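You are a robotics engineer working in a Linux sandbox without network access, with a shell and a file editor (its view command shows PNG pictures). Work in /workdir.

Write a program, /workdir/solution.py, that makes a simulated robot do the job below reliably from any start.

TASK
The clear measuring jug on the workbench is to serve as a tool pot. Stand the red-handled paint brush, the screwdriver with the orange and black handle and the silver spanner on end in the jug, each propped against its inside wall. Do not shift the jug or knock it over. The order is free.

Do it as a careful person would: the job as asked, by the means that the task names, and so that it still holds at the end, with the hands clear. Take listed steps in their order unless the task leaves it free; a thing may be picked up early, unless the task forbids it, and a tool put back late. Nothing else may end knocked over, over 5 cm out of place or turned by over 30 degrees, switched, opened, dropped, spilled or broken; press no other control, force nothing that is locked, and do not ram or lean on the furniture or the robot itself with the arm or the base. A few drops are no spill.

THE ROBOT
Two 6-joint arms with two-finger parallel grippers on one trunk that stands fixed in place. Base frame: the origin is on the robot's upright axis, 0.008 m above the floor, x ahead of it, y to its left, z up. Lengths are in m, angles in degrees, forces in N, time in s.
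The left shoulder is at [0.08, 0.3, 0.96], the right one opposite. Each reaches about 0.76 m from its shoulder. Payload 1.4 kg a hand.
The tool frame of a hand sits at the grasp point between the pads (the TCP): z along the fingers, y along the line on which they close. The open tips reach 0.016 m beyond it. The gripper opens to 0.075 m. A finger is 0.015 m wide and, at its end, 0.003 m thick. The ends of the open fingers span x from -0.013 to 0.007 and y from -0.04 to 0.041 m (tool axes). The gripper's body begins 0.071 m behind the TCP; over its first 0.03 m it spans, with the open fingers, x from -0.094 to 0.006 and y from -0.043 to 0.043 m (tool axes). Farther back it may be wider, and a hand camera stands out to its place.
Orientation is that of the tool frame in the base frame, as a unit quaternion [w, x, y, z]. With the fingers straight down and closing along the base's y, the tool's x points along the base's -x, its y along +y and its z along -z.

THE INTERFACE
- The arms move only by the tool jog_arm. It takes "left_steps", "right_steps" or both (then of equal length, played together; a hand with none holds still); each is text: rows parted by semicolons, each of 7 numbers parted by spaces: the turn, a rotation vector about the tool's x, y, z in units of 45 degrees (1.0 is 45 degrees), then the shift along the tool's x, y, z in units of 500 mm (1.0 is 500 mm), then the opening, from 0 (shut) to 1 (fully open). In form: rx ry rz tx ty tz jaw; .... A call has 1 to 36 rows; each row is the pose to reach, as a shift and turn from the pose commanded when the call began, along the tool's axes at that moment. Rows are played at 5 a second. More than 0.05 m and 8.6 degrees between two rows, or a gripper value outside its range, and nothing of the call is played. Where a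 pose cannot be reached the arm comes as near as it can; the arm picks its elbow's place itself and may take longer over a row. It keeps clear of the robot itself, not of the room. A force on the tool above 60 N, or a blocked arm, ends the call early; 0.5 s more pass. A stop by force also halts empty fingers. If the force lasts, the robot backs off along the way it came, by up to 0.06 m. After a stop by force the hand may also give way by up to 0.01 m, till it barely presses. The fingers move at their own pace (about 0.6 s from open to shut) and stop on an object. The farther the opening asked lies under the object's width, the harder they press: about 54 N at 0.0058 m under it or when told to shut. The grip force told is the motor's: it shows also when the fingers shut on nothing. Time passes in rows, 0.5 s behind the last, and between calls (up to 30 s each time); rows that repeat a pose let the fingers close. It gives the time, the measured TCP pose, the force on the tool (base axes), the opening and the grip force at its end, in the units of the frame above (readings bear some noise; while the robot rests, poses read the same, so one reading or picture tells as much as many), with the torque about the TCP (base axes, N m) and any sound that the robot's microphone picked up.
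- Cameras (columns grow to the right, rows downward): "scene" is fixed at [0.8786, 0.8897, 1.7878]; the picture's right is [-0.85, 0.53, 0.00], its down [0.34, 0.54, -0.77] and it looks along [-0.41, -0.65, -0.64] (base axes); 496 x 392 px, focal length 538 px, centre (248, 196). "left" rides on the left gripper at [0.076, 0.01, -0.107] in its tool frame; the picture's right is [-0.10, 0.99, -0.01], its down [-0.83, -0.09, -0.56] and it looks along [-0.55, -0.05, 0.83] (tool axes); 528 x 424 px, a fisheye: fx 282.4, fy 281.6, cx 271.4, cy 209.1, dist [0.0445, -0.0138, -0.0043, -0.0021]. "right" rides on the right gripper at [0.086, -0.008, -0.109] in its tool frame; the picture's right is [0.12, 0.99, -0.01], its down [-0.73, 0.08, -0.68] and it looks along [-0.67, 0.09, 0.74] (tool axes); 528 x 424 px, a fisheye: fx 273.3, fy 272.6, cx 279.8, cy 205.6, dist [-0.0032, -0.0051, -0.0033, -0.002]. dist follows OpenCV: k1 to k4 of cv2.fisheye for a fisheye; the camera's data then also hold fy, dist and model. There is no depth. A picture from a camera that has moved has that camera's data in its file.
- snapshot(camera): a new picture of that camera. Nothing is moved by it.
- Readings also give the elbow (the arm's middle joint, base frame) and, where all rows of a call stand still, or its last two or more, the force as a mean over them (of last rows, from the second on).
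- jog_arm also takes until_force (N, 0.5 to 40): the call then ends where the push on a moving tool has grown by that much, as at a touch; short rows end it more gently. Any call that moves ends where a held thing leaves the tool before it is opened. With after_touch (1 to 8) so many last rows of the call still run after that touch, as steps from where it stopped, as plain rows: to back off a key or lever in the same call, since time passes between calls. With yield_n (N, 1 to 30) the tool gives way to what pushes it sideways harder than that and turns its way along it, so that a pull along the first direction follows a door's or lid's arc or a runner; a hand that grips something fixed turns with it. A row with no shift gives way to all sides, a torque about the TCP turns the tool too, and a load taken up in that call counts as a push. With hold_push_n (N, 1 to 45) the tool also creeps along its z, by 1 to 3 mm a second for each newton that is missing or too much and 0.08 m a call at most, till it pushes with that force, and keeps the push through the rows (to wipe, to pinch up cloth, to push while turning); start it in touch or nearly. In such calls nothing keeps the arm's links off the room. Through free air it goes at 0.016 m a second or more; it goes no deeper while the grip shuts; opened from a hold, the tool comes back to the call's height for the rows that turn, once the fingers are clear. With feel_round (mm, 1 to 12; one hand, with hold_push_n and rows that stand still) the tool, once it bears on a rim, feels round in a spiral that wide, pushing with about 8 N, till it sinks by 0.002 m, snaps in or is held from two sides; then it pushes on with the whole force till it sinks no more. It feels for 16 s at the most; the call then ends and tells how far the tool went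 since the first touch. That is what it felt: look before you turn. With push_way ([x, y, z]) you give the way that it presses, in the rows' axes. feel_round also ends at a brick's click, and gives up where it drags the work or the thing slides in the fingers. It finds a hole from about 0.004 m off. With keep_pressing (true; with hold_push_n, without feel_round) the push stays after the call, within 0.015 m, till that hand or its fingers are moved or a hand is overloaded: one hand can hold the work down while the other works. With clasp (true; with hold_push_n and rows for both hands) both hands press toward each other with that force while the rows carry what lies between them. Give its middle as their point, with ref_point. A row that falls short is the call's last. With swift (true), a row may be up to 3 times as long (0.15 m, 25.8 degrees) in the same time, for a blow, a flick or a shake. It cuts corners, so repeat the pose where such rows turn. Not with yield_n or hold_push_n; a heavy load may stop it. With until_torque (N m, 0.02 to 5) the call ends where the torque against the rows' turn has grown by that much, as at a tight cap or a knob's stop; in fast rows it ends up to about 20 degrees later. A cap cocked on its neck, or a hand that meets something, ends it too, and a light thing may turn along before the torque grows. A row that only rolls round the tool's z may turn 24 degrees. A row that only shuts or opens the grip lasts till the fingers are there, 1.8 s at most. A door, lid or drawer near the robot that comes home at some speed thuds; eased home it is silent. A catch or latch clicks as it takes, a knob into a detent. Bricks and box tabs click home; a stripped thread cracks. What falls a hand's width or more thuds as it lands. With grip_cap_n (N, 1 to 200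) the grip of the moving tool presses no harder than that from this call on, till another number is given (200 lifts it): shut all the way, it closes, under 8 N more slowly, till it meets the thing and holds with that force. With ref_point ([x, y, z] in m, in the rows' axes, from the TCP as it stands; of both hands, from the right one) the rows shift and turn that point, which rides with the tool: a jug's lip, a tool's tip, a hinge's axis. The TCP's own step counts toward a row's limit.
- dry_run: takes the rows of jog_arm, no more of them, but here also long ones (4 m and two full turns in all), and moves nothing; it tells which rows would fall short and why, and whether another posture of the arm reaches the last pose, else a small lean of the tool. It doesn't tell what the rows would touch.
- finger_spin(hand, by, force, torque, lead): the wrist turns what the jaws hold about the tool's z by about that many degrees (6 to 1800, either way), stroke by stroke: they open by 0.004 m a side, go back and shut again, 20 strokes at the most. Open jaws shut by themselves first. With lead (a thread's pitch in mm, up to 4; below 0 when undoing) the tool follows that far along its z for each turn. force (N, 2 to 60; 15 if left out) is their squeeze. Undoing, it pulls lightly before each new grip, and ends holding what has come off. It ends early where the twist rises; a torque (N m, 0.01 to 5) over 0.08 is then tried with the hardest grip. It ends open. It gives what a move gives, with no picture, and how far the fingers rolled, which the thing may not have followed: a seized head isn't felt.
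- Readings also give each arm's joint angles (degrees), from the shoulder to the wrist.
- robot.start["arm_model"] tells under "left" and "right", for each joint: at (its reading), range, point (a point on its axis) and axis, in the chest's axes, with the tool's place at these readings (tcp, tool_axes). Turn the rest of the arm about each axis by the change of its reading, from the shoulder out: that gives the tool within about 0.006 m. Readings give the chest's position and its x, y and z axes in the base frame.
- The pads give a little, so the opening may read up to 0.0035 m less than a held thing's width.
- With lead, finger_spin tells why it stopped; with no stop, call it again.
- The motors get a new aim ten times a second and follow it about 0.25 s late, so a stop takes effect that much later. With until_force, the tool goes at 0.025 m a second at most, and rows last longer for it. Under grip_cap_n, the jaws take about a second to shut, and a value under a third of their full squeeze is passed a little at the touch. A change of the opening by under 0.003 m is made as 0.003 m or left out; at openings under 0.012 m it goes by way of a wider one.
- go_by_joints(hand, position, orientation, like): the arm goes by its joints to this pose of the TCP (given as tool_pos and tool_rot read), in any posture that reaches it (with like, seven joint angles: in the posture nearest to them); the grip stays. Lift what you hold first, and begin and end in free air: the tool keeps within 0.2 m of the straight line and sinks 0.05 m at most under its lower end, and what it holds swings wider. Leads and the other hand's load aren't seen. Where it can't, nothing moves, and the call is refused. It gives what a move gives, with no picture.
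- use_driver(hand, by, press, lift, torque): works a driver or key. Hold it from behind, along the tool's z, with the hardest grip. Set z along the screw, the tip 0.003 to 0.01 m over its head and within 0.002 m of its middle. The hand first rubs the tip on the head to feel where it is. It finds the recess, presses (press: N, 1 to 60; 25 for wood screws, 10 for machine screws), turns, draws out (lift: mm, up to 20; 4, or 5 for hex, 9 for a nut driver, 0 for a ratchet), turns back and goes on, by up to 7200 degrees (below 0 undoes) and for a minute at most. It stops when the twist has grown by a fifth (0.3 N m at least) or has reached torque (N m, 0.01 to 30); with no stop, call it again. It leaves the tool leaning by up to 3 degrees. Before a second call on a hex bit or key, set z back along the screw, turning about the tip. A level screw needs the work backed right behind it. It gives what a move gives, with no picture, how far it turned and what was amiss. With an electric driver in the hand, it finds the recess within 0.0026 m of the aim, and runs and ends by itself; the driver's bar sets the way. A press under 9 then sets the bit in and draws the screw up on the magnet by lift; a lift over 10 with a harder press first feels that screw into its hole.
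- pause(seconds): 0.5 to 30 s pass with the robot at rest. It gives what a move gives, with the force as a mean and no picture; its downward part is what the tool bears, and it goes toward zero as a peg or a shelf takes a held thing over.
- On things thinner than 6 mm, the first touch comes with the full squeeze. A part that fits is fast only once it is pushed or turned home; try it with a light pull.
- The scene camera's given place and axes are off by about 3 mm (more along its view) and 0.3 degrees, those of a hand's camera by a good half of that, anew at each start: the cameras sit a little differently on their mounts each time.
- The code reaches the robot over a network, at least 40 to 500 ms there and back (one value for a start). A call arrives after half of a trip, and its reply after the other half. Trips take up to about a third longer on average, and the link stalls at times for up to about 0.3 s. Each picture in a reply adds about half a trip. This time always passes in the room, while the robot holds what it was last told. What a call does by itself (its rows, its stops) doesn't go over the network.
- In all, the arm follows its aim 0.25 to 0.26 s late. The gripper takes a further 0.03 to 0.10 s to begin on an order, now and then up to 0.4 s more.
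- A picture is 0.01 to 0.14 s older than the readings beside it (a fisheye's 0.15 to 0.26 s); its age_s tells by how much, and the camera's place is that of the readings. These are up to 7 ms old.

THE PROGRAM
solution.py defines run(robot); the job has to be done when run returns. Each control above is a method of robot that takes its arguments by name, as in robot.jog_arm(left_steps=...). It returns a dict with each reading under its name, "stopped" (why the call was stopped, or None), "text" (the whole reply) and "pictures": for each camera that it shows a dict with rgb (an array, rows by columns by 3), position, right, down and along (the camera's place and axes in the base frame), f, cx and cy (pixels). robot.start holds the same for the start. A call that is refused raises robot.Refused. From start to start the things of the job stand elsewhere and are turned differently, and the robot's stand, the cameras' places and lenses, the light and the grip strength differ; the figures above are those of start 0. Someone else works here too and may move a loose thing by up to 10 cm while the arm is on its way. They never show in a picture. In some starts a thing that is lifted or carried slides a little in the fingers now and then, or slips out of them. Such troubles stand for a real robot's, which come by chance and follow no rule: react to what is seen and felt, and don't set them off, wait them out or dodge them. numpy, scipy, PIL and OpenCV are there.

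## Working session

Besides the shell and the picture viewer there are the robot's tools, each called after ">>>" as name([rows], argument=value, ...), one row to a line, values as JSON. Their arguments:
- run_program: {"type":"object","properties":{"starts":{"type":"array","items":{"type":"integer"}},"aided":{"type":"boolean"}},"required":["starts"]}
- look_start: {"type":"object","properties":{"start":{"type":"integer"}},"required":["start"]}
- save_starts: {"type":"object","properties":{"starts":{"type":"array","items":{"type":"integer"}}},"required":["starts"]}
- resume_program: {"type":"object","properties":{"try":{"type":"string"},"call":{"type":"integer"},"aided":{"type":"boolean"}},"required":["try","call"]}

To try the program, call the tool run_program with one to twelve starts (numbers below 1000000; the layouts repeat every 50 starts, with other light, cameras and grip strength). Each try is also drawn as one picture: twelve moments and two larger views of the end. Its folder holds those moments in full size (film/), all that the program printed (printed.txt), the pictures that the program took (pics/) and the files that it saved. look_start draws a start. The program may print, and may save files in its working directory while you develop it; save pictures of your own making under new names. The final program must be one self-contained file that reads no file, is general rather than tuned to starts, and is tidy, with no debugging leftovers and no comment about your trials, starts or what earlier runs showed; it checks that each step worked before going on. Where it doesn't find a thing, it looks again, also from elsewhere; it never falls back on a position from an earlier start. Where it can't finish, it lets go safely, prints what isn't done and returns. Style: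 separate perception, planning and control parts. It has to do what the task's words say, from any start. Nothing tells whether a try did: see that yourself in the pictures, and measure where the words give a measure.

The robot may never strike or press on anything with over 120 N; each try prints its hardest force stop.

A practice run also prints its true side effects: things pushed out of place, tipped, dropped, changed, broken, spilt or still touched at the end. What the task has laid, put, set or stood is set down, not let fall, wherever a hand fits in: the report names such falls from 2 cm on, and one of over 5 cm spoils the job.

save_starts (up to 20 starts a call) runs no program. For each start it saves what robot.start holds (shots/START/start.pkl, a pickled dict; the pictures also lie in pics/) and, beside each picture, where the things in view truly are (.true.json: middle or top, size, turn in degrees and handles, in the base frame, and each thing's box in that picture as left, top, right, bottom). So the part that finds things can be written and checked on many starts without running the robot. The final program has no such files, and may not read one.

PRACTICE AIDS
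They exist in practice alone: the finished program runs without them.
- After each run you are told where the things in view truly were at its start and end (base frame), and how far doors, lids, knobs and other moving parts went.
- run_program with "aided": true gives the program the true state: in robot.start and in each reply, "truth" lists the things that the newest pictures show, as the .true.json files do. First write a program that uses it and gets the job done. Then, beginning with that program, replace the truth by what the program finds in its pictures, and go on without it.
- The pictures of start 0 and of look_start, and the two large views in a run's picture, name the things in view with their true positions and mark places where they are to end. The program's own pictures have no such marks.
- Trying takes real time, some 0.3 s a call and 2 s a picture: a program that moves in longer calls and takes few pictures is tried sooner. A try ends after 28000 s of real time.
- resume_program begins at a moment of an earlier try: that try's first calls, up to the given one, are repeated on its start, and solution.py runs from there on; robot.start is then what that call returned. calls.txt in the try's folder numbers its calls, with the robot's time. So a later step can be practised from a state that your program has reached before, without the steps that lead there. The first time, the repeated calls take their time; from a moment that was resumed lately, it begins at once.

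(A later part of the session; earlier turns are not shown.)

View /workdir/runs/008_start4/film.png

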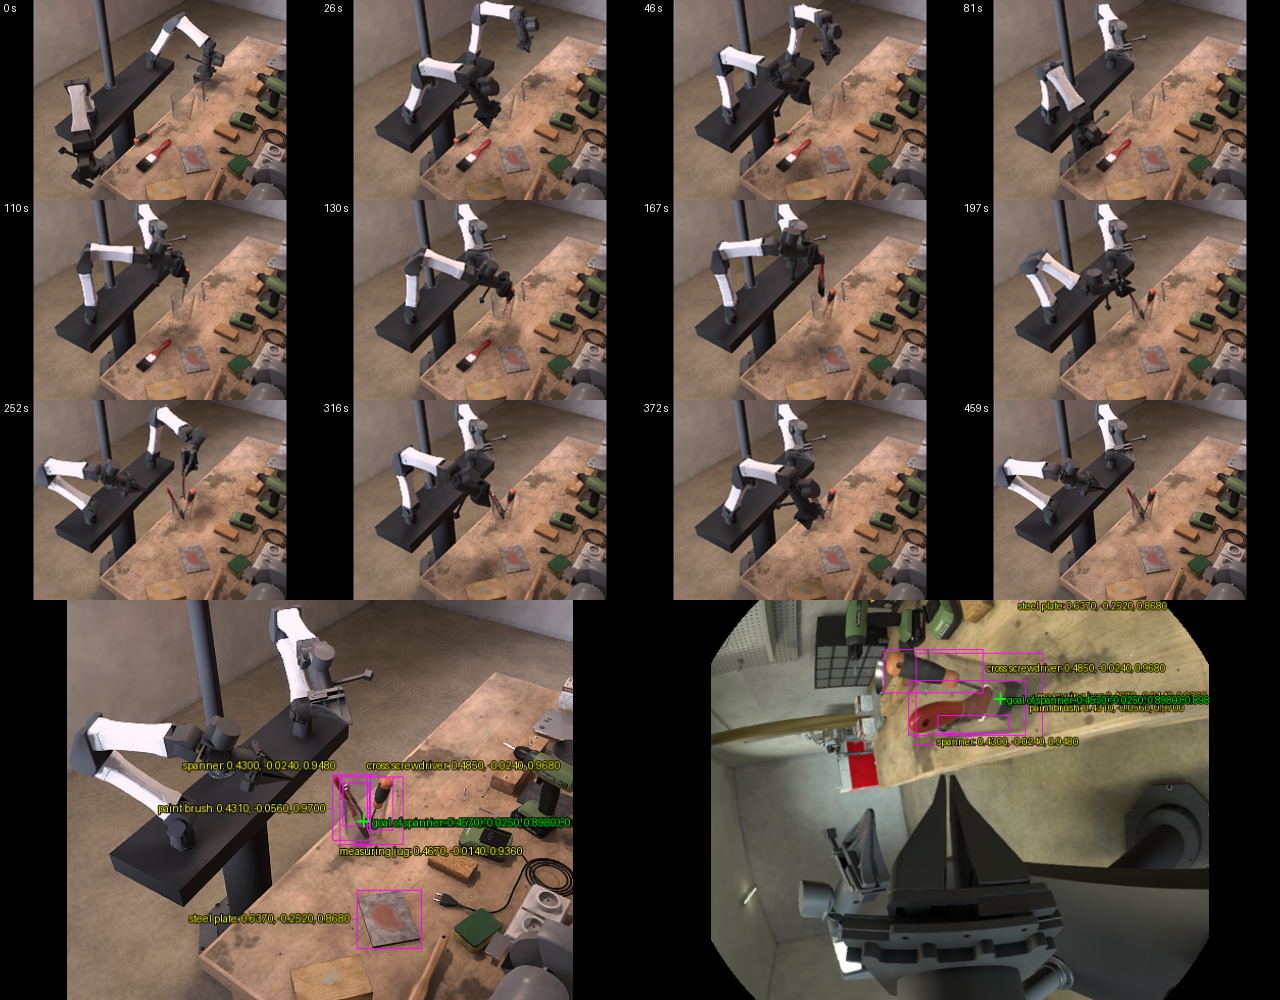

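```bash
cd /workdir && ls && wc -l parts/*.py && cat build.sh && cat devwrap.py && cat parts/10_geometry.py parts/20_models.py
```

```text
__pycache__
ba.py
ba2.py
build.sh
dev.py
devwrap.py
dump.py
explore1.py
explore2.py
explore3.py
explore4.py
meas.py
meas2.py
mont.py
off.py
parts
pics
runs
shots
show.py
solution.py
start0
t_cal.py
t_col.py
t_find.py
t_jug.py
t_plan.py
t_prior.py
  162 parts/10_geometry.py
  120 parts/20_models.py
  207 parts/30_view.py
  194 parts/40_find.py
   73 parts/50_jug.py
  257 parts/60_plan.py
   95 parts/70_control.py
  294 parts/80_job.py
 1402 total
#!/bin/bash
# build.sh [final | main.py]
cd /workdir
if [ "$1" = final ]; then cat parts/*.py | python -c "
import sys,re
sys.stdout.write(''.join(l for l in sys.stdin if not re.match(r'\s*(note|keep)\(',l)))" > solution.py
else cat parts/*.py $1 devwrap.py > solution.py; fi
python -m py_compile solution.py && wc -l solution.py


_run = run


def run(robot):
    import pickle, time, io, contextlib, traceback
    log = [("start", {}, robot.start)]

    class Recorder:
        start, Refused = robot.start, robot.Refused

        def __getattr__(self, name):
            def call(**kw):
                out = getattr(robot, name)(**kw)
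                log.append((name, kw, out))
                return out
            return call
    notes = open("notes.txt", "w")
    np.set_printoptions(precision=4, suppress=True, linewidth=200)
    globals()["note"] = lambda *a: print("[%d]" % (len(log) - 1), *a, file=notes, flush=True)
    kept = []
    globals()["keep"] = lambda *a: kept.append((len(log) - 1, *a))
    _look = Arm.look

    def look(self):
        view = _look(self)
        view.call = len(log) - 1
        return view
    Arm.look = look
    t = time.process_time()
    try:
        _run(Recorder())
    finally:
        note("cpu", time.process_time() - t)
        pickle.dump(log, open("log.pkl", "wb"))
        pickle.dump(kept, open("kept.pkl", "wb"))
"""Stands the screwdriver, the paint brush and the spanner in the measuring jug, each against its wall.

Perception calibrates the arms from the hand cameras' pictures and fits shape models to the tools and the jug.
Planning searches grasps, leaning places and clear routes. Control moves the arms and checks every step.
Lengths are in metres and angles in degrees.
"""
from collections import namedtuple
from functools import cached_property

import cv2
import numpy as np
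from scipy import ndimage
from scipy.spatial.transform import Rotation

UP = np.array([0.0, 0.0, 1.0])


# =============================================================================
# Geometry
# =============================================================================

def unit(v):
    v = np.asarray(v, float)
    return v / np.maximum(np.linalg.norm(v, axis=-1, keepdims=True), 1e-12)


def vector(x, y, z):
    return np.stack(np.broadcast_arrays(x, y, z), -1).astype(float)


def turn(x, y, z):
    """Rotation matrices of rotation vectors."""
    rotvec = np.radians(vector(x, y, z))
    return Rotation.from_rotvec(rotvec.reshape(-1, 3)).as_matrix().reshape(*rotvec.shape, 3)


def rotvec_of(matrix):
    return Rotation.from_matrix(matrix).as_rotvec(degrees=True)


def level(azimuth):
    """Level unit vectors at azimuths."""
    return vector(np.cos(np.radians(azimuth)), np.sin(np.radians(azimuth)), 0.0)


def azimuth_of(v):
    return np.degrees(np.arctan2(v[..., 1], v[..., 0]))


def wrap(angle):
    return (angle + 180.0) % 360.0 - 180.0


def ramp(values, zero, one):
    return np.clip((values - zero) / (one - zero), 0.0, 1.0)


def hand_axes(azimuth, tilt, roll):
    """Axes of a hand whose fingers are tilted from straight down toward an azimuth; unrolled, its camera is below."""
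    return turn(0, 0, azimuth) @ turn(0, 180.0 - tilt, 0) @ turn(0, 0, roll)


def climb(score, start, spread, rounds=9, count=120):
    """Maximise a function of batches of parameters by sampling ever closer round the best of them."""
    rng = np.random.default_rng(0)
    elite = np.atleast_2d(np.array(start, float))
    for shrink in np.geomspace(1.0, 0.04, rounds):
        trials = elite[rng.integers(len(elite), size=count)] + shrink * rng.normal(size=(count, len(spread))) * spread
        trials = np.vstack([elite, elite.mean(0), trials])
        values = score(trials)
        elite = trials[np.argsort(-values)[:8]]
    return elite[0], float(values.max())


class Pose:
    """A rigid transform, or a batch of them: origin p and axes R (as columns)."""

    def __init__(self, p=(0.0, 0.0, 0.0), R=np.eye(3)):
        shape = np.broadcast_shapes(np.shape(p)[:-1], np.shape(R)[:-2])
        self.p = np.broadcast_to(np.asarray(p, float), (*shape, 3))
        self.R = np.array(np.broadcast_to(R, (*shape, 3, 3)), float)

    def __getitem__(self, index):
        return Pose(self.p[index], self.R[index])

    def __matmul__(self, other):
        return Pose(self.p + (self.R @ other.p[..., None])[..., 0], self.R @ other.R)

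    def inverse(self):
        back = np.swapaxes(self.R, -1, -2)
        return Pose(-(back @ self.p[..., None])[..., 0], back)

    def apply(self, points):
        origin = self.p if min(self.p.ndim, np.ndim(points)) == 1 else self.p[..., None, :]
        return np.asarray(points) @ np.swapaxes(self.R, -1, -2) + origin

    def local(self, points):
        return (np.asarray(points) - self.p) @ self.R

    def shifted(self, by):
        return Pose(self.p + by, self.R)

    def toward(self, other, share):
        return Pose(self.p + share * (other.p - self.p), self.R @ turn(*share * rotvec_of(self.R.T @ other.R)))

    def gap(self, other):
        """Distance and angle to another pose."""
        return np.array([np.linalg.norm(other.p - self.p), np.linalg.norm(rotvec_of(self.R.T @ other.R))])


class Kinematics:
    """One arm: a swivel, three parallel pitch joints, a side bend and a roll."""

    USED = [0, 1, 3, 4, 5, 6]
    NEUTRAL = np.array([0.0, 0.0, 90.0, 90.0, 90.0, 0.0])

    def __init__(self, model, chest):
        self.axes = unit(np.array(model["axis"])[self.USED] @ chest.R.T)
        self.points = chest.apply(np.array(model["point"])[self.USED])
        self.tool = chest @ Pose(model["tcp"], Rotation.from_matrix(np.transpose(model["tool_axes"])).as_matrix())
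        self.at = np.array(model["at"])[self.USED]
        self.low, self.high = np.array(model["range"])[self.USED].T
        links = self.links(self.NEUTRAL)
        self.axes = np.array([link.R @ axis for link, axis in zip(links, self.axes)])
        self.points = np.array([link.apply(point) for link, point in zip(links, self.points)])
        self.tool, self.at = links[-1] @ self.tool, self.NEUTRAL
        self.wrist = np.array([*self.points[5, :2], self.points[4, 2]])

    def links(self, q):
        poses, pose = [], Pose()
        crosses = np.cross(np.eye(3), self.axes[:, None])
        angles = np.moveaxis(np.radians(q - self.at), -1, 0)[..., None, None]
        for cross, point, angle in zip(crosses, self.points, angles):
            R = np.eye(3) + np.sin(angle) * cross + (1.0 - np.cos(angle)) * (cross @ cross)
            pose = pose @ Pose(point - R @ point, R)
            poses.append(pose)
        return poses

    def forward(self, q):
        return self.links(q)[-1] @ self.tool

    def solve(self, pose):
        """Elbow-up joint angles for a hand pose, and the length by which the arm could still stretch."""
        move = pose @ self.tool.inverse()
        wrist = move.apply(self.wrist) - self.points[0]
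        swivel = azimuth_of(wrist)
        M = turn(0, 0, -swivel) @ move.R
        pitch = np.degrees(np.arctan2(M[..., 0, 2], M[..., 2, 2]))
        bend = np.degrees(np.arcsin(np.clip(-M[..., 1, 2], -1, 1)))
        roll = np.degrees(np.arctan2(M[..., 1, 0], M[..., 1, 1]))
        reach = (self.points[0] + vector(np.hypot(wrist[..., 0], wrist[..., 1]), 0.0, wrist[..., 2])
                 + turn(0, pitch, 0) @ (self.points[3] - self.wrist) - self.points[1])
        (a, slope_a), (b, slope_b), (c, slope_c) = (
            (np.hypot(v[..., 0], v[..., 2]), np.degrees(np.arctan2(v[..., 0], v[..., 2])))
            for v in (self.points[2] - self.points[1], self.points[3] - self.points[2], reach))
        lift = slope_c - np.degrees(np.arccos(np.clip((a * a + c * c - b * b) / (2 * a * c), -1, 1))) - slope_a
        fold = slope_c + np.degrees(np.arccos(np.clip((b * b + c * c - a * a) / (2 * b * c), -1, 1))) - slope_b - lift
        signs = np.sign([self.axes[0, 2], *self.axes[1:4, 1], self.axes[4, 0], self.axes[5, 2]])
        return self.NEUTRAL + signs * np.stack([swivel, lift, fold, pitch - lift - fold, bend, roll], -1), a + b - c

    def inverse(self, pose):
        return self.solve(pose)[0]


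# =============================================================================
# Shapes of the hand, the tools and the jug
# =============================================================================

FULL_OPENING = 0.075
FINGER_SECTIONS = np.array([  # hand z, back edge in hand x, thickness
    [0.016, -0.006, 0.003], [0.0, -0.020, 0.004], [-0.020, -0.040, 0.009],
    [-0.040, -0.066, 0.019], [-0.052, -0.094, 0.024], [-0.072, -0.094, 0.024]])
FINGER_FRONT, FINGER_TIP = 0.007, 0.016
RED, ORANGE, DARK, STEEL = range(4)


def hand_balls(opening, mount):
    """Balls (x, y, z, radius) that fill the fingers, the gripper's body and the camera."""
    balls = []
    for z in (0.013, 0.005, -0.005, -0.016, -0.028, -0.042, -0.058):
        back, thick = (np.interp(-z, -FINGER_SECTIONS[:, 0], FINGER_SECTIONS[:, k]) for k in (1, 2))
        radius = max(thick / 2, 0.003)
        for x in np.linspace(FINGER_FRONT - radius, back + radius, 2 + int(-back / 0.022)):
            balls += [(x, side * (opening + thick) / 2, z, radius) for side in (-1, 1)]
    balls += [(x, y, -0.081, 0.013) for x in np.linspace(-0.083, -0.005, 4) for y in (-0.033, 0.0, 0.033)]
    balls += [(-0.044, 0.0, z, 0.032) for z in (-0.11, -0.14, -0.17)]
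    balls += [(-0.078, 0.0, -0.1, 0.022), (0.01, 0.0, -0.124, 0.008), (0.04, 0.0, -0.124, 0.008)]
    return np.array(balls + [(*mount.apply([0.0, 0.0, -0.012]), 0.02)])


class Tool:
    """A tool's shape. Its x runs from the head (held) to the foot, y across its width, z through its thickness."""

    def __init__(self, name, profile, bands, hold, waist, balance, squint, sector):
        self.name = name
        self.profile = 0.001 * np.array(profile, float).T  # place along the tool, half width, half thickness
        self.hold, self.waist = hold, waist  # where it is held to be stood up, and to be shifted on the bench
        self.balance = balance  # its centre of mass
        self.squint = squint  # how far the fingers may lean across it in a grasp
        self.sector = sector  # the side of the jug that is kept for it
        self.head, self.foot = self.profile[0, [0, -1]]
        self.height = self.profile[2].max()
        self.flat = self.profile[1].max() > 2.0 * self.height
        self.stations = np.arange(self.head - 0.0075, self.foot + 0.009, 0.003)
        self.width, self.thickness = self.section(self.stations)
        self.solid = (self.stations > self.head) & (self.stations < self.foot)
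        starts, hues = np.transpose(bands)
        self.hues = hues[np.maximum(np.searchsorted(0.001 * starts, self.stations) - 1, 0)]
        places = np.linspace(self.head + self.profile[2, 0], self.foot - self.profile[2, -1], 22)
        self.balls = np.unique([(s, side * (w - h), 0.0, h) for s, w, h in zip(places, *self.section(places))
                                for side in ((-1, 0, 1) if self.flat else (0,))], axis=0)

    def section(self, station):
        """Half width and half thickness at places along the tool."""
        return np.interp(station, *self.profile[[0, 1]]), np.interp(station, *self.profile[[0, 2]])

    def distance(self, pose, points):
        s, y, z = np.moveaxis(pose.local(points), -1, 0)
        width, thick = self.section(s)
        beside = np.sqrt(np.maximum(np.abs(y) - width + thick, 0.0) ** 2 + z * z) - thick
        beyond = np.maximum(np.maximum(s - self.foot, self.head - s), 0.0)
        return np.where(beyond > 0.0, np.sqrt(np.maximum(beside, 0.0) ** 2 + beyond ** 2), beside)

    def lying(self, x, y, yaw, bench):
        return Pose(vector(x, y, bench + self.height), turn(0, 0, yaw))

    def standing(self, foot, rise, facing):
        """The pose with its foot at a point, its head in a direction from there, and its top face to an azimuth."""
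        rise = unit(rise)
        across = unit(np.cross(rise, level(facing)))
        return Pose(foot + self.foot * rise, np.stack(np.broadcast_arrays(-rise, across, np.cross(across, rise)), -1))


SCREWDRIVER = Tool(
    "screwdriver",
    [(-103, 8, 8), (-98, 13.5, 13.5), (-88, 16, 15), (-62, 16.5, 15.5), (-45, 15.5, 15), (-23, 13, 13), (-2, 13, 13),
     (3, 9, 9), (4, 2.7, 2.7), (102, 2.5, 2.5)],
    [(-103, ORANGE), (-87, DARK), (-23, ORANGE), (4, STEEL), (90, DARK)],
    hold=-0.074, waist=-0.055, balance=-0.045, squint=20.0, sector=0.0)
BRUSH = Tool(
    "paint brush",
    [(-110, 4, 3), (-104, 10, 6), (-92, 13.5, 8), (-78, 14.5, 8.5), (-50, 12, 8), (-28, 10, 7.5), (-18, 12, 7.5),
     (0, 20, 7.5), (16, 24.5, 7.5), (56, 25, 7.5), (110, 26, 6)],
    [(-110, RED), (19, STEEL), (56, DARK)],
    hold=-0.078, waist=-0.034, balance=0.010, squint=10.0, sector=-120.0)
SPANNER = Tool(
    "spanner",
    [(-87, 4, 4), (-84, 8, 4.5), (-77, 10.8, 4.5), (-70, 9, 4.5), (-65, 6.3, 2.5), (50, 8, 2.5), (60, 10, 3),
     (72, 14.5, 3), (80, 13.5, 3), (87, 9, 3)],
    [(-87, STEEL)],
    hold=-0.0765, waist=0.0, balance=0.003, squint=6.0, sector=120.0)
TOOLS = (SCREWDRIVER, BRUSH, SPANNER)


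class Jug:
    """A tapering pot with a handle and, opposite, a spout; base is the middle of its underside."""

    HEIGHT, FLOOR, WALL = 0.145, 0.007, 0.004
    HANDLE = np.array([(0.064, 0.135), (0.074, 0.135), (0.084, 0.133), (0.093, 0.127)]
                      + [(0.096, z) for z in np.arange(0.116, 0.03, -0.01)])  # radius and height along it

    def __init__(self, base, handle=None):
        self.base = np.array(base, float)
        self.floor, self.mouth = self.base + self.FLOOR * UP, self.base + self.HEIGHT * UP
        self.handle = handle  # azimuth of the handle; None stands for anywhere

    @staticmethod
    def radius(height):
        """Outer radius at a height above the base."""
        return 0.048 + 0.07 * height

    def distance(self, points):
        """Distance from the wall, the handle and the spout."""
        x, y, z = np.moveaxis(Pose(self.base, turn(0, 0, self.handle or 0.0)).local(points), -1, 0)
        r = np.sqrt(x * x + y * y)
        low = np.minimum(z, self.HEIGHT - self.WALL / 2)
        wall = np.sqrt((r - self.radius(low) + self.WALL / 2) ** 2 + (z - low) ** 2) - self.WALL / 2
        if self.handle is None:
            x, y = r, 0.0
        handle = np.sqrt((x - np.clip(x, 0.068, 0.092)) ** 2 + y * y + np.maximum(z - 0.129, 0.0) ** 2) - 0.011
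        spout = np.sqrt((x + 0.064) ** 2 + y * y + (z - 0.137) ** 2) - 0.009
        return np.minimum(wall, np.minimum(handle, spout))
```

```bash
cd /workdir && cat parts/30_view.py parts/40_find.py
```

```text
# =============================================================================
# Perception: cameras and their calibration
# =============================================================================

class Calibration:
    """Joint offsets, sag and camera mount of one arm: the step from motor readings to true poses."""

    SPREAD = np.array([1.0, 0.7, 0.7, 2.0, 2.0, 2.5, 0.15, 0.15, 0.15, 1.2, 1.2, 1.2, 0.3])
    SAG = np.array([0.0, 0.8, 0.8, 3.5, 3.5, 0.0])  # degrees that a joint gives for each metre of the gripper's lever

    def __init__(self, kinematics, mount):
        self.kinematics = kinematics
        self.given_mount = mount
        self.values = np.zeros(len(self.SPREAD))

    @property
    def mount(self):
        return Pose(self.given_mount.p + 0.001 * self.values[9:12], turn(*self.values[6:9]) @ self.given_mount.R)

    def _offsets(self, q):
        k = self.kinematics
        links = k.links(q)
        mass = links[-1].apply(k.wrist - 0.05 * UP)
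        levers = [np.cross(mass - link.apply(point), link.R @ axis)[..., 2]
                  for link, point, axis in zip(links, k.points, k.axes)]
        return self.values[:6] + self.SAG * (1.0 + self.values[12]) * np.stack(levers, -1)

    def true_pose(self, reading):
        q = self.kinematics.inverse(reading)
        return self.kinematics.forward(q + self._offsets(q))

    def reading_for(self, pose):
        q = self.kinematics.inverse(pose)
        return self.kinematics.forward(q - self._offsets(q))


def camera_pose(picture):
    axes = np.transpose([picture["right"], picture["down"], picture["along"]])
    return Pose(picture["position"], Rotation.from_matrix(axes).as_matrix())


class View:
    """One picture with its lens and pose. Colours are log brightness, log red/green and log green/blue."""

    def __init__(self, picture, calibration=None, opening=FULL_OPENING):
        self.rgb = np.ascontiguousarray(picture["rgb"], np.uint8)
        self.focal = np.array([picture["f"], picture.get("fy", picture["f"])])
        self.centre = np.array([picture["cx"], picture["cy"]]) - 0.5
        self.bend = np.r_[picture["dist"][::-1], 1.0] if picture.get("model") == "fisheye" else None
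        self.pose = camera_pose(picture)
        self.calibration = calibration
        log = np.log(cv2.GaussianBlur(self.rgb.astype(np.float32), (0, 0), 0.7) + 8.0)
        self.colour = np.dstack([log.mean(2), log[..., 0] - log[..., 1], log[..., 1] - log[..., 2]])
        self.free = np.ones(self.rgb.shape[:2], np.float32)
        if calibration:
            self.reading = self.pose @ calibration.given_mount.inverse()
            self.relocate()
            self._mask_own_hand(opening)

    def relocate(self):
        """Take over the arm's present calibration."""
        self.hand = self.calibration.true_pose(self.reading)
        self.pose = self.hand @ self.calibration.mount

    def _mask_own_hand(self, opening):
        rows, cols = np.indices(self.free.shape)
        rim = np.hypot(cols - self.centre[0], rows - self.centre[1]) > 0.85 * self.focal[0]
        hidden = cv2.morphologyEx((rim & (self.rgb.max(2) < 12)).astype(np.uint8), cv2.MORPH_OPEN, np.ones((7, 7)))
        solids = [[(x, y, z) for x in (-0.094, FINGER_FRONT) for y in (-0.045, 0.0, 0.045) for z in (-0.064, -0.14)]]
        for side in (-1, 1):
            for pair in zip(FINGER_SECTIONS, FINGER_SECTIONS[1:]):
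                solids.append([(x, side * (opening / 2 + y), z) for z, back, thick in pair
                               for x in (back, FINGER_FRONT) for y in (0.0, thick)])
        for solid in solids:
            cv2.fillConvexPoly(hidden, cv2.convexHull(self.project(self.hand.apply(solid)).astype(np.int32)), 1)
        self.free[cv2.dilate(hidden, cv2.getStructuringElement(cv2.MORPH_ELLIPSE, (17, 17))) > 0] = 0.0

    def project(self, points):
        x, y, z = np.moveaxis(self.pose.local(points), -1, 0)
        if self.bend is None:
            scale = 1.0 / np.maximum(z, 1e-3)
        else:
            radius = np.hypot(x, y) + 1e-9
            angle = np.minimum(np.arctan2(radius, z), 1.4)
            scale = np.where(angle < 1.25, angle * np.polyval(self.bend, angle * angle), 2.0) / radius
        return np.stack([x * scale, y * scale], -1) * self.focal + self.centre

    def rays(self, pixels):
        """Unit rays in the camera's axes."""
        xy = (np.asarray(pixels, float) - self.centre) / self.focal
        radius = np.linalg.norm(xy, axis=-1, keepdims=True) + 1e-9
        if self.bend is None:
            angle = np.arctan(radius)
        else:
            table = np.linspace(0.0, 1.25, 500)
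            angle = np.interp(radius, table * np.polyval(self.bend, table * table), table)
        return np.concatenate([xy * np.sin(angle) / radius, np.cos(angle)], -1)

    def sample(self, image, points):
        """An image's values where points of the room show, and whether they are in free view."""
        shape = np.shape(points)[:-1]
        pixels = self.project(points).reshape(-1, 2).astype(np.float32)
        count = len(pixels)
        pixels = np.resize(pixels, (-(-count // 256), 256, 2))
        values, seen = (cv2.remap(layer, pixels, None, cv2.INTER_LINEAR) for layer in (image, self.free))
        values = values.reshape(-1, *image.shape[2:])[:count].reshape(shape + image.shape[2:])
        return values, seen.ravel()[:count].reshape(shape) > 0.99

    @cached_property
    def hues(self):
        return hues_of(self.colour)

    def keep_changes(self, earlier):
        """Damp what an earlier picture from the same place already showed."""
        change = self.colour - earlier.colour
        change -= np.median(change[self.free > 0], 0)
        size = np.linalg.norm(cv2.GaussianBlur(change, (0, 0), 0.8) * [1.0, 2.5, 2.5], axis=-1)
        self.hues = self.hues * ramp(size, 0.05, 0.25).astype(np.float32)[..., None]
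        return self

    @cached_property
    def features(self):
        grey = cv2.cvtColor(self.rgb, cv2.COLOR_RGB2GRAY)
        mask = cv2.erode(self.free.astype(np.uint8), np.ones((9, 9)))
        points, marks = cv2.SIFT_create(1500, contrastThreshold=0.01).detectAndCompute(grey, mask)
        if marks is None:
            return np.zeros((0, 3)), np.zeros((0, 128))
        return self.rays(np.array([point.pt for point in points]) - 0.25), unit(np.sqrt(marks)).astype(np.float32)


def match_views(first, second):
    """Pairs of rays that show the same spot in two views."""
    (rays_a, marks_a), (rays_b, marks_b) = first.features, second.features
    none = np.zeros((0, 3)), np.zeros((0, 3))
    if min(len(rays_a), len(rays_b)) < 12 or np.linalg.norm(first.pose.p - second.pose.p) < 0.03:
        return none
    distance = np.sqrt(np.maximum(2.0 - 2.0 * marks_a @ marks_b.T, 0.0))
    nearest, runner_up = np.partition(distance, 1, axis=1)[:, :2].T
    partner = distance.argmin(1)
    good = (nearest < 0.8 * runner_up) & (distance.argmin(0)[partner] == np.arange(len(partner)))
    a, b = rays_a[good], rays_b[partner[good]]
    if len(a) < 12:
        return none
    fits = cv2.findEssentialMat(a[:, :2] / a[:, 2:], b[:, :2] / b[:, 2:], np.eye(3), cv2.RANSAC, 0.999, 0.007)[1]
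    if fits is None or np.count_nonzero(fits) < 12:
        return none
    return a[fits.ravel() > 0], b[fits.ravel() > 0]


def calibrate(views, calibrations):
    """Fit the arms' calibrations so that the views agree and the bench top is level. Gives the top's height."""
    pairs = [(i, j, *match_views(views[i], views[j])) for i in range(len(views)) for j in range(i)]
    first, second = (np.concatenate([np.full(len(pair[2]), pair[k]) for pair in pairs]) for k in (0, 1))
    rays_a, rays_b = (np.concatenate([pair[k] for pair in pairs]) for k in (2, 3))
    if len(first) < 100:
        return None
    spread = np.concatenate([calibration.SPREAD for calibration in calibrations])
    pixel = 1.0 / views[0].focal[0]
    readings = Pose([view.reading.p for view in views], [view.reading.R for view in views])

    def triangulate(x):
        """Miss of each ray pair in pixels, its meeting point, and pixels per metre of that point's height."""
        p, R = np.empty_like(readings.p), np.empty_like(readings.R)
        for calibration, values in zip(calibrations, x[:-1].reshape(len(calibrations), -1)):
            calibration.values = values
            own = [view.calibration is calibration for view in views]
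            cameras = calibration.true_pose(readings[own]) @ calibration.mount
            p[own], R[own] = cameras.p, cameras.R
        a, b = np.einsum("nij,nj->ni", R[first], rays_a), np.einsum("nij,nj->ni", R[second], rays_b)
        base, normal = p[second] - p[first], np.cross(a, b)
        off_a, off_b = np.cross(base, a), np.cross(base, b)
        miss = np.sum(off_a * b, 1) / np.sqrt(np.sum(off_a ** 2 + off_b ** 2, 1)) / pixel
        sine = np.linalg.norm(normal, axis=1) + 1e-6
        far_a, far_b = np.sum(off_b * normal, 1) / sine ** 2, np.sum(off_a * normal, 1) / sine ** 2
        point = (p[first] + far_a[:, None] * a + p[second] + far_b[:, None] * b) / 2
        gain = sine / (np.hypot(far_a * b[:, 2], far_b * a[:, 2]) + 0.02) / pixel
        return miss, point, gain

    def solve(x, flat, scales):
        def residuals(y):
            miss, point, gain = triangulate(y)
            return np.r_[miss, ((point[:, 2] - 0.001 * y[-1]) * gain)[flat]]

        prior = np.r_[(2.0 / spread) ** 2, 1e-9]
        for scale in scales:
            r = residuals(x)
            J = np.transpose([(residuals(x + step) - r) / 1e-3 for step in 1e-3 * np.eye(len(x))])
            weight = 1.0 / (1.0 + (r / scale) ** 2) ** 2
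            x = x - np.linalg.solve(J.T @ (J * weight[:, None]) + np.diag(prior), J.T @ (weight * r) + prior * x)
        return x

    x = solve(np.zeros(len(spread) + 1), [], (30, 15, 8, 4, 2, 1.5, 1.5))
    for band, scales in ((0.012, (6, 3, 2)), (0.006, (1.5, 1.2, 1.2))):
        miss, point, gain = triangulate(x)
        sharp = (np.abs(miss) < 2.0) & (gain > 100.0) & (point[:, 2] < readings.p[:, 2].min())
        heights = np.sort(point[sharp, 2])
        if len(heights) < 30:
            return None
        crowd = np.searchsorted(heights, heights + 0.003) - np.searchsorted(heights, heights - 0.003)
        x[-1] = 1000.0 * heights[crowd.argmax()]
        x = solve(x, sharp & (np.abs(point[:, 2] - 0.001 * x[-1]) < band), scales)
    triangulate(x)
    for view in views:
        view.relocate()
    return 0.001 * x[-1]


# =============================================================================
# Perception: the bench and the tools
# =============================================================================

def hues_of(colour):
    """How red, orange, dark and steel-grey colours are that are given relative to the bench's wood."""
    bright, red, yellow = np.moveaxis(colour, -1, 0)
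    warmth = red + yellow
    return np.stack([ramp(red - 0.5 * yellow, 0.15, 0.55),
                     ramp(warmth, 0.08, 0.40) * ramp(red, 0.05, 0.22) * ramp(red - yellow, 0.75, 0.50),
                     ramp(bright, -0.15, -0.80) * ramp(warmth, 0.10, -0.10),
                     ramp(warmth, 0.05, -0.35)], -1)


def tool_evidence(tool, poses, view):
    """For a batch of poses: how well each station stands out in its own colour, and whether it is in view."""
    spine = poses.apply(vector(tool.stations, 0.0, 0.0))
    across = unit(np.cross(poses.R[:, :, 0], poses.p - view.pose.p))
    share = np.einsum("ni,nij->nj", across, poses.R)
    half = np.hypot(share[:, 1:2] * tool.width, share[:, 2:] * tool.thickness)
    offsets = np.maximum(half[..., None] + [-0.0045, -0.002, 0.002, 0.005], 0.0)[:, :, None] * [[-1.0], [1.0]]
    values, seen = view.sample(view.hues, spine[:, :, None, None] + offsets[..., None] * across[:, None, None, None])
    values = np.take_along_axis(values, tool.hues[None, :, None, None, None], -1)[..., 0]
    contrast = values[..., :2].mean((2, 3)) - values[..., 2:].mean(3).max(2)
    return np.where(tool.solid, contrast, -np.maximum(contrast, 0.0)), seen.all((2, 3))


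def likeness(tool, poses, views):
    """For a batch of poses: the tool's contrast, as a mean over its colours that needs all of them."""
    groups = (tool.hues[:, None] == np.unique(tool.hues)).astype(float)
    total = count = 0.0
    for view in views:
        contrast, seen = tool_evidence(tool, poses, view)
        total, count = total + (contrast * seen) @ groups, count + seen @ groups
    merit, weight = np.arcsinh(5.0 * total / np.maximum(count, 1.0)), count / groups.sum(0)
    return np.sinh(np.mean(merit * weight, 1) / np.maximum(weight.mean(1), 0.4)) / 5.0


class BenchMap:
    """The bench top as seen from above, put together from several views."""

    CELL = 0.0025

    def __init__(self, views, height, low=(0.22, -0.66), high=(0.86, 0.66)):
        self.views, self.height, self.low = views, height, np.array(low)
        x, y = np.meshgrid(*(np.arange(a, b, self.CELL) for a, b in zip(low, high)), indexing="ij")
        self.points = np.dstack([x, y, np.full_like(x, height)])
        layers = []
        for view in views:
            colour, seen = view.sample(view.colour, self.points)
            seen &= unit(view.pose.p - self.points)[..., 2] > 0.4
            layers.append(np.where(seen[..., None], colour, np.inf))
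        self.layers = np.array(layers)
        self.count = np.isfinite(self.layers[..., 0]).sum(0)
        self.colour = self.quantile(self.layers, 0.5)

    def quantile(self, layers, share):
        rank = np.round(share * np.maximum(self.count - 1, 0)).astype(int)
        return np.nan_to_num(np.take_along_axis(np.sort(layers, 0), rank[None, ..., None], 0)[0], posinf=0.0)

    def guesses(self, tool):
        """Places and yaws at which the map looks most like the tool."""
        hues = cv2.GaussianBlur(hues_of(self.colour), (0, 0), 1.0)
        margin = int(0.15 / self.CELL)
        rows, cols = self.count.shape
        padded = np.pad(np.moveaxis(hues, -1, 0), ((0, 0), (margin, margin), (margin, margin)))

        def at(hue, offset):
            i, j = margin + np.round(offset[:2] / self.CELL).astype(int)
            return padded[hue, i:i + rows, j:j + cols]

        best, yaws = np.full((rows, cols), -np.inf), np.zeros((rows, cols))
        for yaw in np.arange(0.0, 360.0, 4.0):
            along, across, parts = level(yaw), level(yaw + 90.0), {}
            for k in np.flatnonzero(tool.solid)[1::3]:
                middle, side, hue = tool.stations[k] * along, (tool.width[k] + 0.007) * across, tool.hues[k]
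                parts.setdefault(hue, []).append(
                    at(hue, middle) - np.maximum(at(hue, middle + side), at(hue, middle - side)))
            total = sum(np.arcsinh(5.0 * sum(part) / len(part)) for part in parts.values())
            yaws[total > best] = yaw
            best = np.maximum(best, total)
        peaks = np.nonzero(best == ndimage.maximum_filter(best, 15))
        top = tuple(index[np.argsort(-best[peaks])[:4]] for index in peaks)
        return np.c_[self.points[top][:, :2], yaws[top]]


def find_lying(tool, views, bench, expected=None):
    """The pose in which a tool most likely lies on the bench, and its likeness there."""
    bounds = {} if expected is None else {"low": expected.p[:2] - 0.25, "high": expected.p[:2] + 0.25}
    guesses = list(BenchMap(views, bench + tool.height, **bounds).guesses(tool))
    if len(set(tool.hues)) == 1:
        guesses += [guess + [0.0, 0.0, 180.0] for guess in guesses]
    if expected is not None:
        guesses.append(np.r_[expected.p[:2], azimuth_of(expected.R[:, 0])])
    fits = []
    for guess in guesses:
        pose = tool.lying(*guess, bench)
        shown = [tool_evidence(tool, pose[None], view)[1].mean() for view in views]
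        sharp = [unit(view.pose.p - pose.p)[2] / np.linalg.norm(view.pose.p - pose.p) for view in views]
        best_views = [views[k] for k in np.argsort(-np.multiply(shown, sharp))[:3]]
        fits.append(climb(lambda x: likeness(tool, tool.lying(*x.T, bench), best_views),
                          guess, [0.004, 0.004, 2.0], 7, 50))
    x, value = max(fits, key=lambda fit: fit[1])
    note("find", tool.name, x, [round(b, 2) for a, b in fits])
    keep("fit", tool.name, tool.lying(*x, bench).p, tool.lying(*x, bench).R, value, [v.call for v in views])
    return tool.lying(*x, bench), value


def find_held(tool, hand, seat, views):
    """The tool's pose between the fingers, where it may have slid and swung, and its likeness there."""
    def seats(x):
        return Pose(x[..., :3], turn(0.0, x[..., 3], x[..., 4])) @ seat

    def score(x):
        return likeness(tool, hand @ seats(x), views) - 0.01 * np.sum((x / [0.03, 0.002, 0.008, 40.0, 3.0]) ** 2, 1)

    starts = [[slide, 0.0, 0.0, swing, 0.0] for slide in np.arange(-0.03, 0.031, 0.01) for swing in range(-45, 46)]
    x, value = climb(score, starts, [0.005, 0.001, 0.003, 2.0, 1.0], 9, 80)
    note("held", tool.name, x * [1000, 1000, 1000, 1, 1], round(value, 2))
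    keep("fit", tool.name, (hand @ seats(x)).p, (hand @ seats(x)).R, value, [v.call for v in views])
    return seats(x), value


def find_standing(tool, jug, views, expected=None):
    """The pose in which a tool most likely stands in the jug, and its likeness there."""
    def poses(x):
        foot = jug.floor + vector(x[..., 0], x[..., 1], x[..., 5])
        return tool.standing(foot, jug.mouth + vector(x[..., 2], x[..., 3], 0.0) - foot, x[..., 4])

    def score(x):
        beyond = np.maximum(np.hypot(x[:, [0, 2]], x[:, [1, 3]]) - [0.045, 0.056], 0.0)
        return likeness(tool, poses(x), views) - 0.01 * np.sum((np.c_[beyond, x[:, 5]] / 0.005) ** 2, 1)

    feet = [radius * level(a)[:2] for radius, count in ((0.0, 1), (0.012, 6), (0.025, 12), (0.038, 18))
            for a in np.linspace(0.0, 360.0, count, endpoint=False)]
    starts = [[*foot, *(0.054 - tool.height) * level(a)[:2], a, 0.0] for foot in feet for a in range(0, 360, 10)]
    spread = [0.005, 0.005, 0.004, 0.004, 25.0, 0.003]
    fits = [climb(score, starts, spread, 9, 80)]
    if expected is not None:
        foot = expected.apply([tool.foot, 0.0, 0.0]) - jug.floor
        gate = foot + (Jug.HEIGHT - Jug.FLOOR) * expected.R[:, 0] / expected.R[2, 0]
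        fits.append(climb(score, [*foot[:2], *gate[:2], azimuth_of(expected.R[:, 2]), 0.0], spread, 9, 80))
    x, value = max(fits, key=lambda fit: fit[1])
    note("standing", tool.name, x.round(3), [round(b, 2) for a, b in fits])
    keep("fit", tool.name, poses(x).p, poses(x).R, value, [v.call for v in views])
    return poses(x), value


def wood_colour(views, bench):
    """The commonest colour at the bench's height, as one camera shows it."""
    chart = BenchMap(views, bench)
    colours = chart.colour[chart.count >= 3]
    colours = colours[colours[:, 1:].sum(1) > np.quantile(colours[:, 1:].sum(1), 0.35)]
    mode = np.median(colours, 0)
    for _ in range(8):
        mode = np.median(colours[np.linalg.norm(colours[:, 1:] - mode[1:], axis=1) < 0.07], 0)
    return mode


class Bench:
    """The bench top's height, its outline and the clutter on it."""

    CLUTTER_HEIGHT = 0.045

    def __init__(self, views, height, known):
        """known gives the distance of points from the things that do not count as clutter."""
        chart = BenchMap(views, height)
        self.height, self.low = height, chart.low
        wood = (chart.quantile(chart.layers[..., 1:].sum(-1, keepdims=True), 0.0)[..., 0] > -0.09) & (chart.count > 1)
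        patches, count = ndimage.label(ndimage.binary_opening(wood, np.ones((9, 9))))
        sizes = np.bincount(patches.ravel(), minlength=2)
        wide = (patches > 0) & (sizes[patches] > 0.25 * sizes[1:].max())
        top = np.zeros(wood.shape, np.uint8)
        cv2.fillConvexPoly(top, cv2.convexHull(np.argwhere(wide)[:, ::-1].astype(np.int32)), 1)
        self._inside = chart.CELL * (ndimage.distance_transform_edt(top) - ndimage.distance_transform_edt(1 - top))
        odd = np.abs(ndimage.gaussian_filter(chart.colour[..., 1:].sum(-1), 1.0) + 0.01) > 0.125
        clutter = odd & (self._inside > 0.03) & (known(chart.points) > 0.0)
        self._room = chart.CELL * (ndimage.distance_transform_edt(~clutter) - ndimage.distance_transform_edt(clutter))

    def _look_up(self, table, points):
        cells = np.clip((points[..., :2] - self.low) / BenchMap.CELL + 0.5, 0, np.array(table.shape) - 1).astype(int)
        return table[cells[..., 0], cells[..., 1]]

    def inside(self, points):
        """How far points lie within the top's outline."""
        return self._look_up(self._inside, points)

    def room(self, points):
        """Distance from the clutter."""
        above = np.maximum(points[..., 2] - self.height - self.CLUTTER_HEIGHT, 0.0)
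        beside = self._look_up(self._room, points)
        return np.where(above > 0.0, np.sqrt(np.maximum(beside, 0.0) ** 2 + above ** 2), beside)
```

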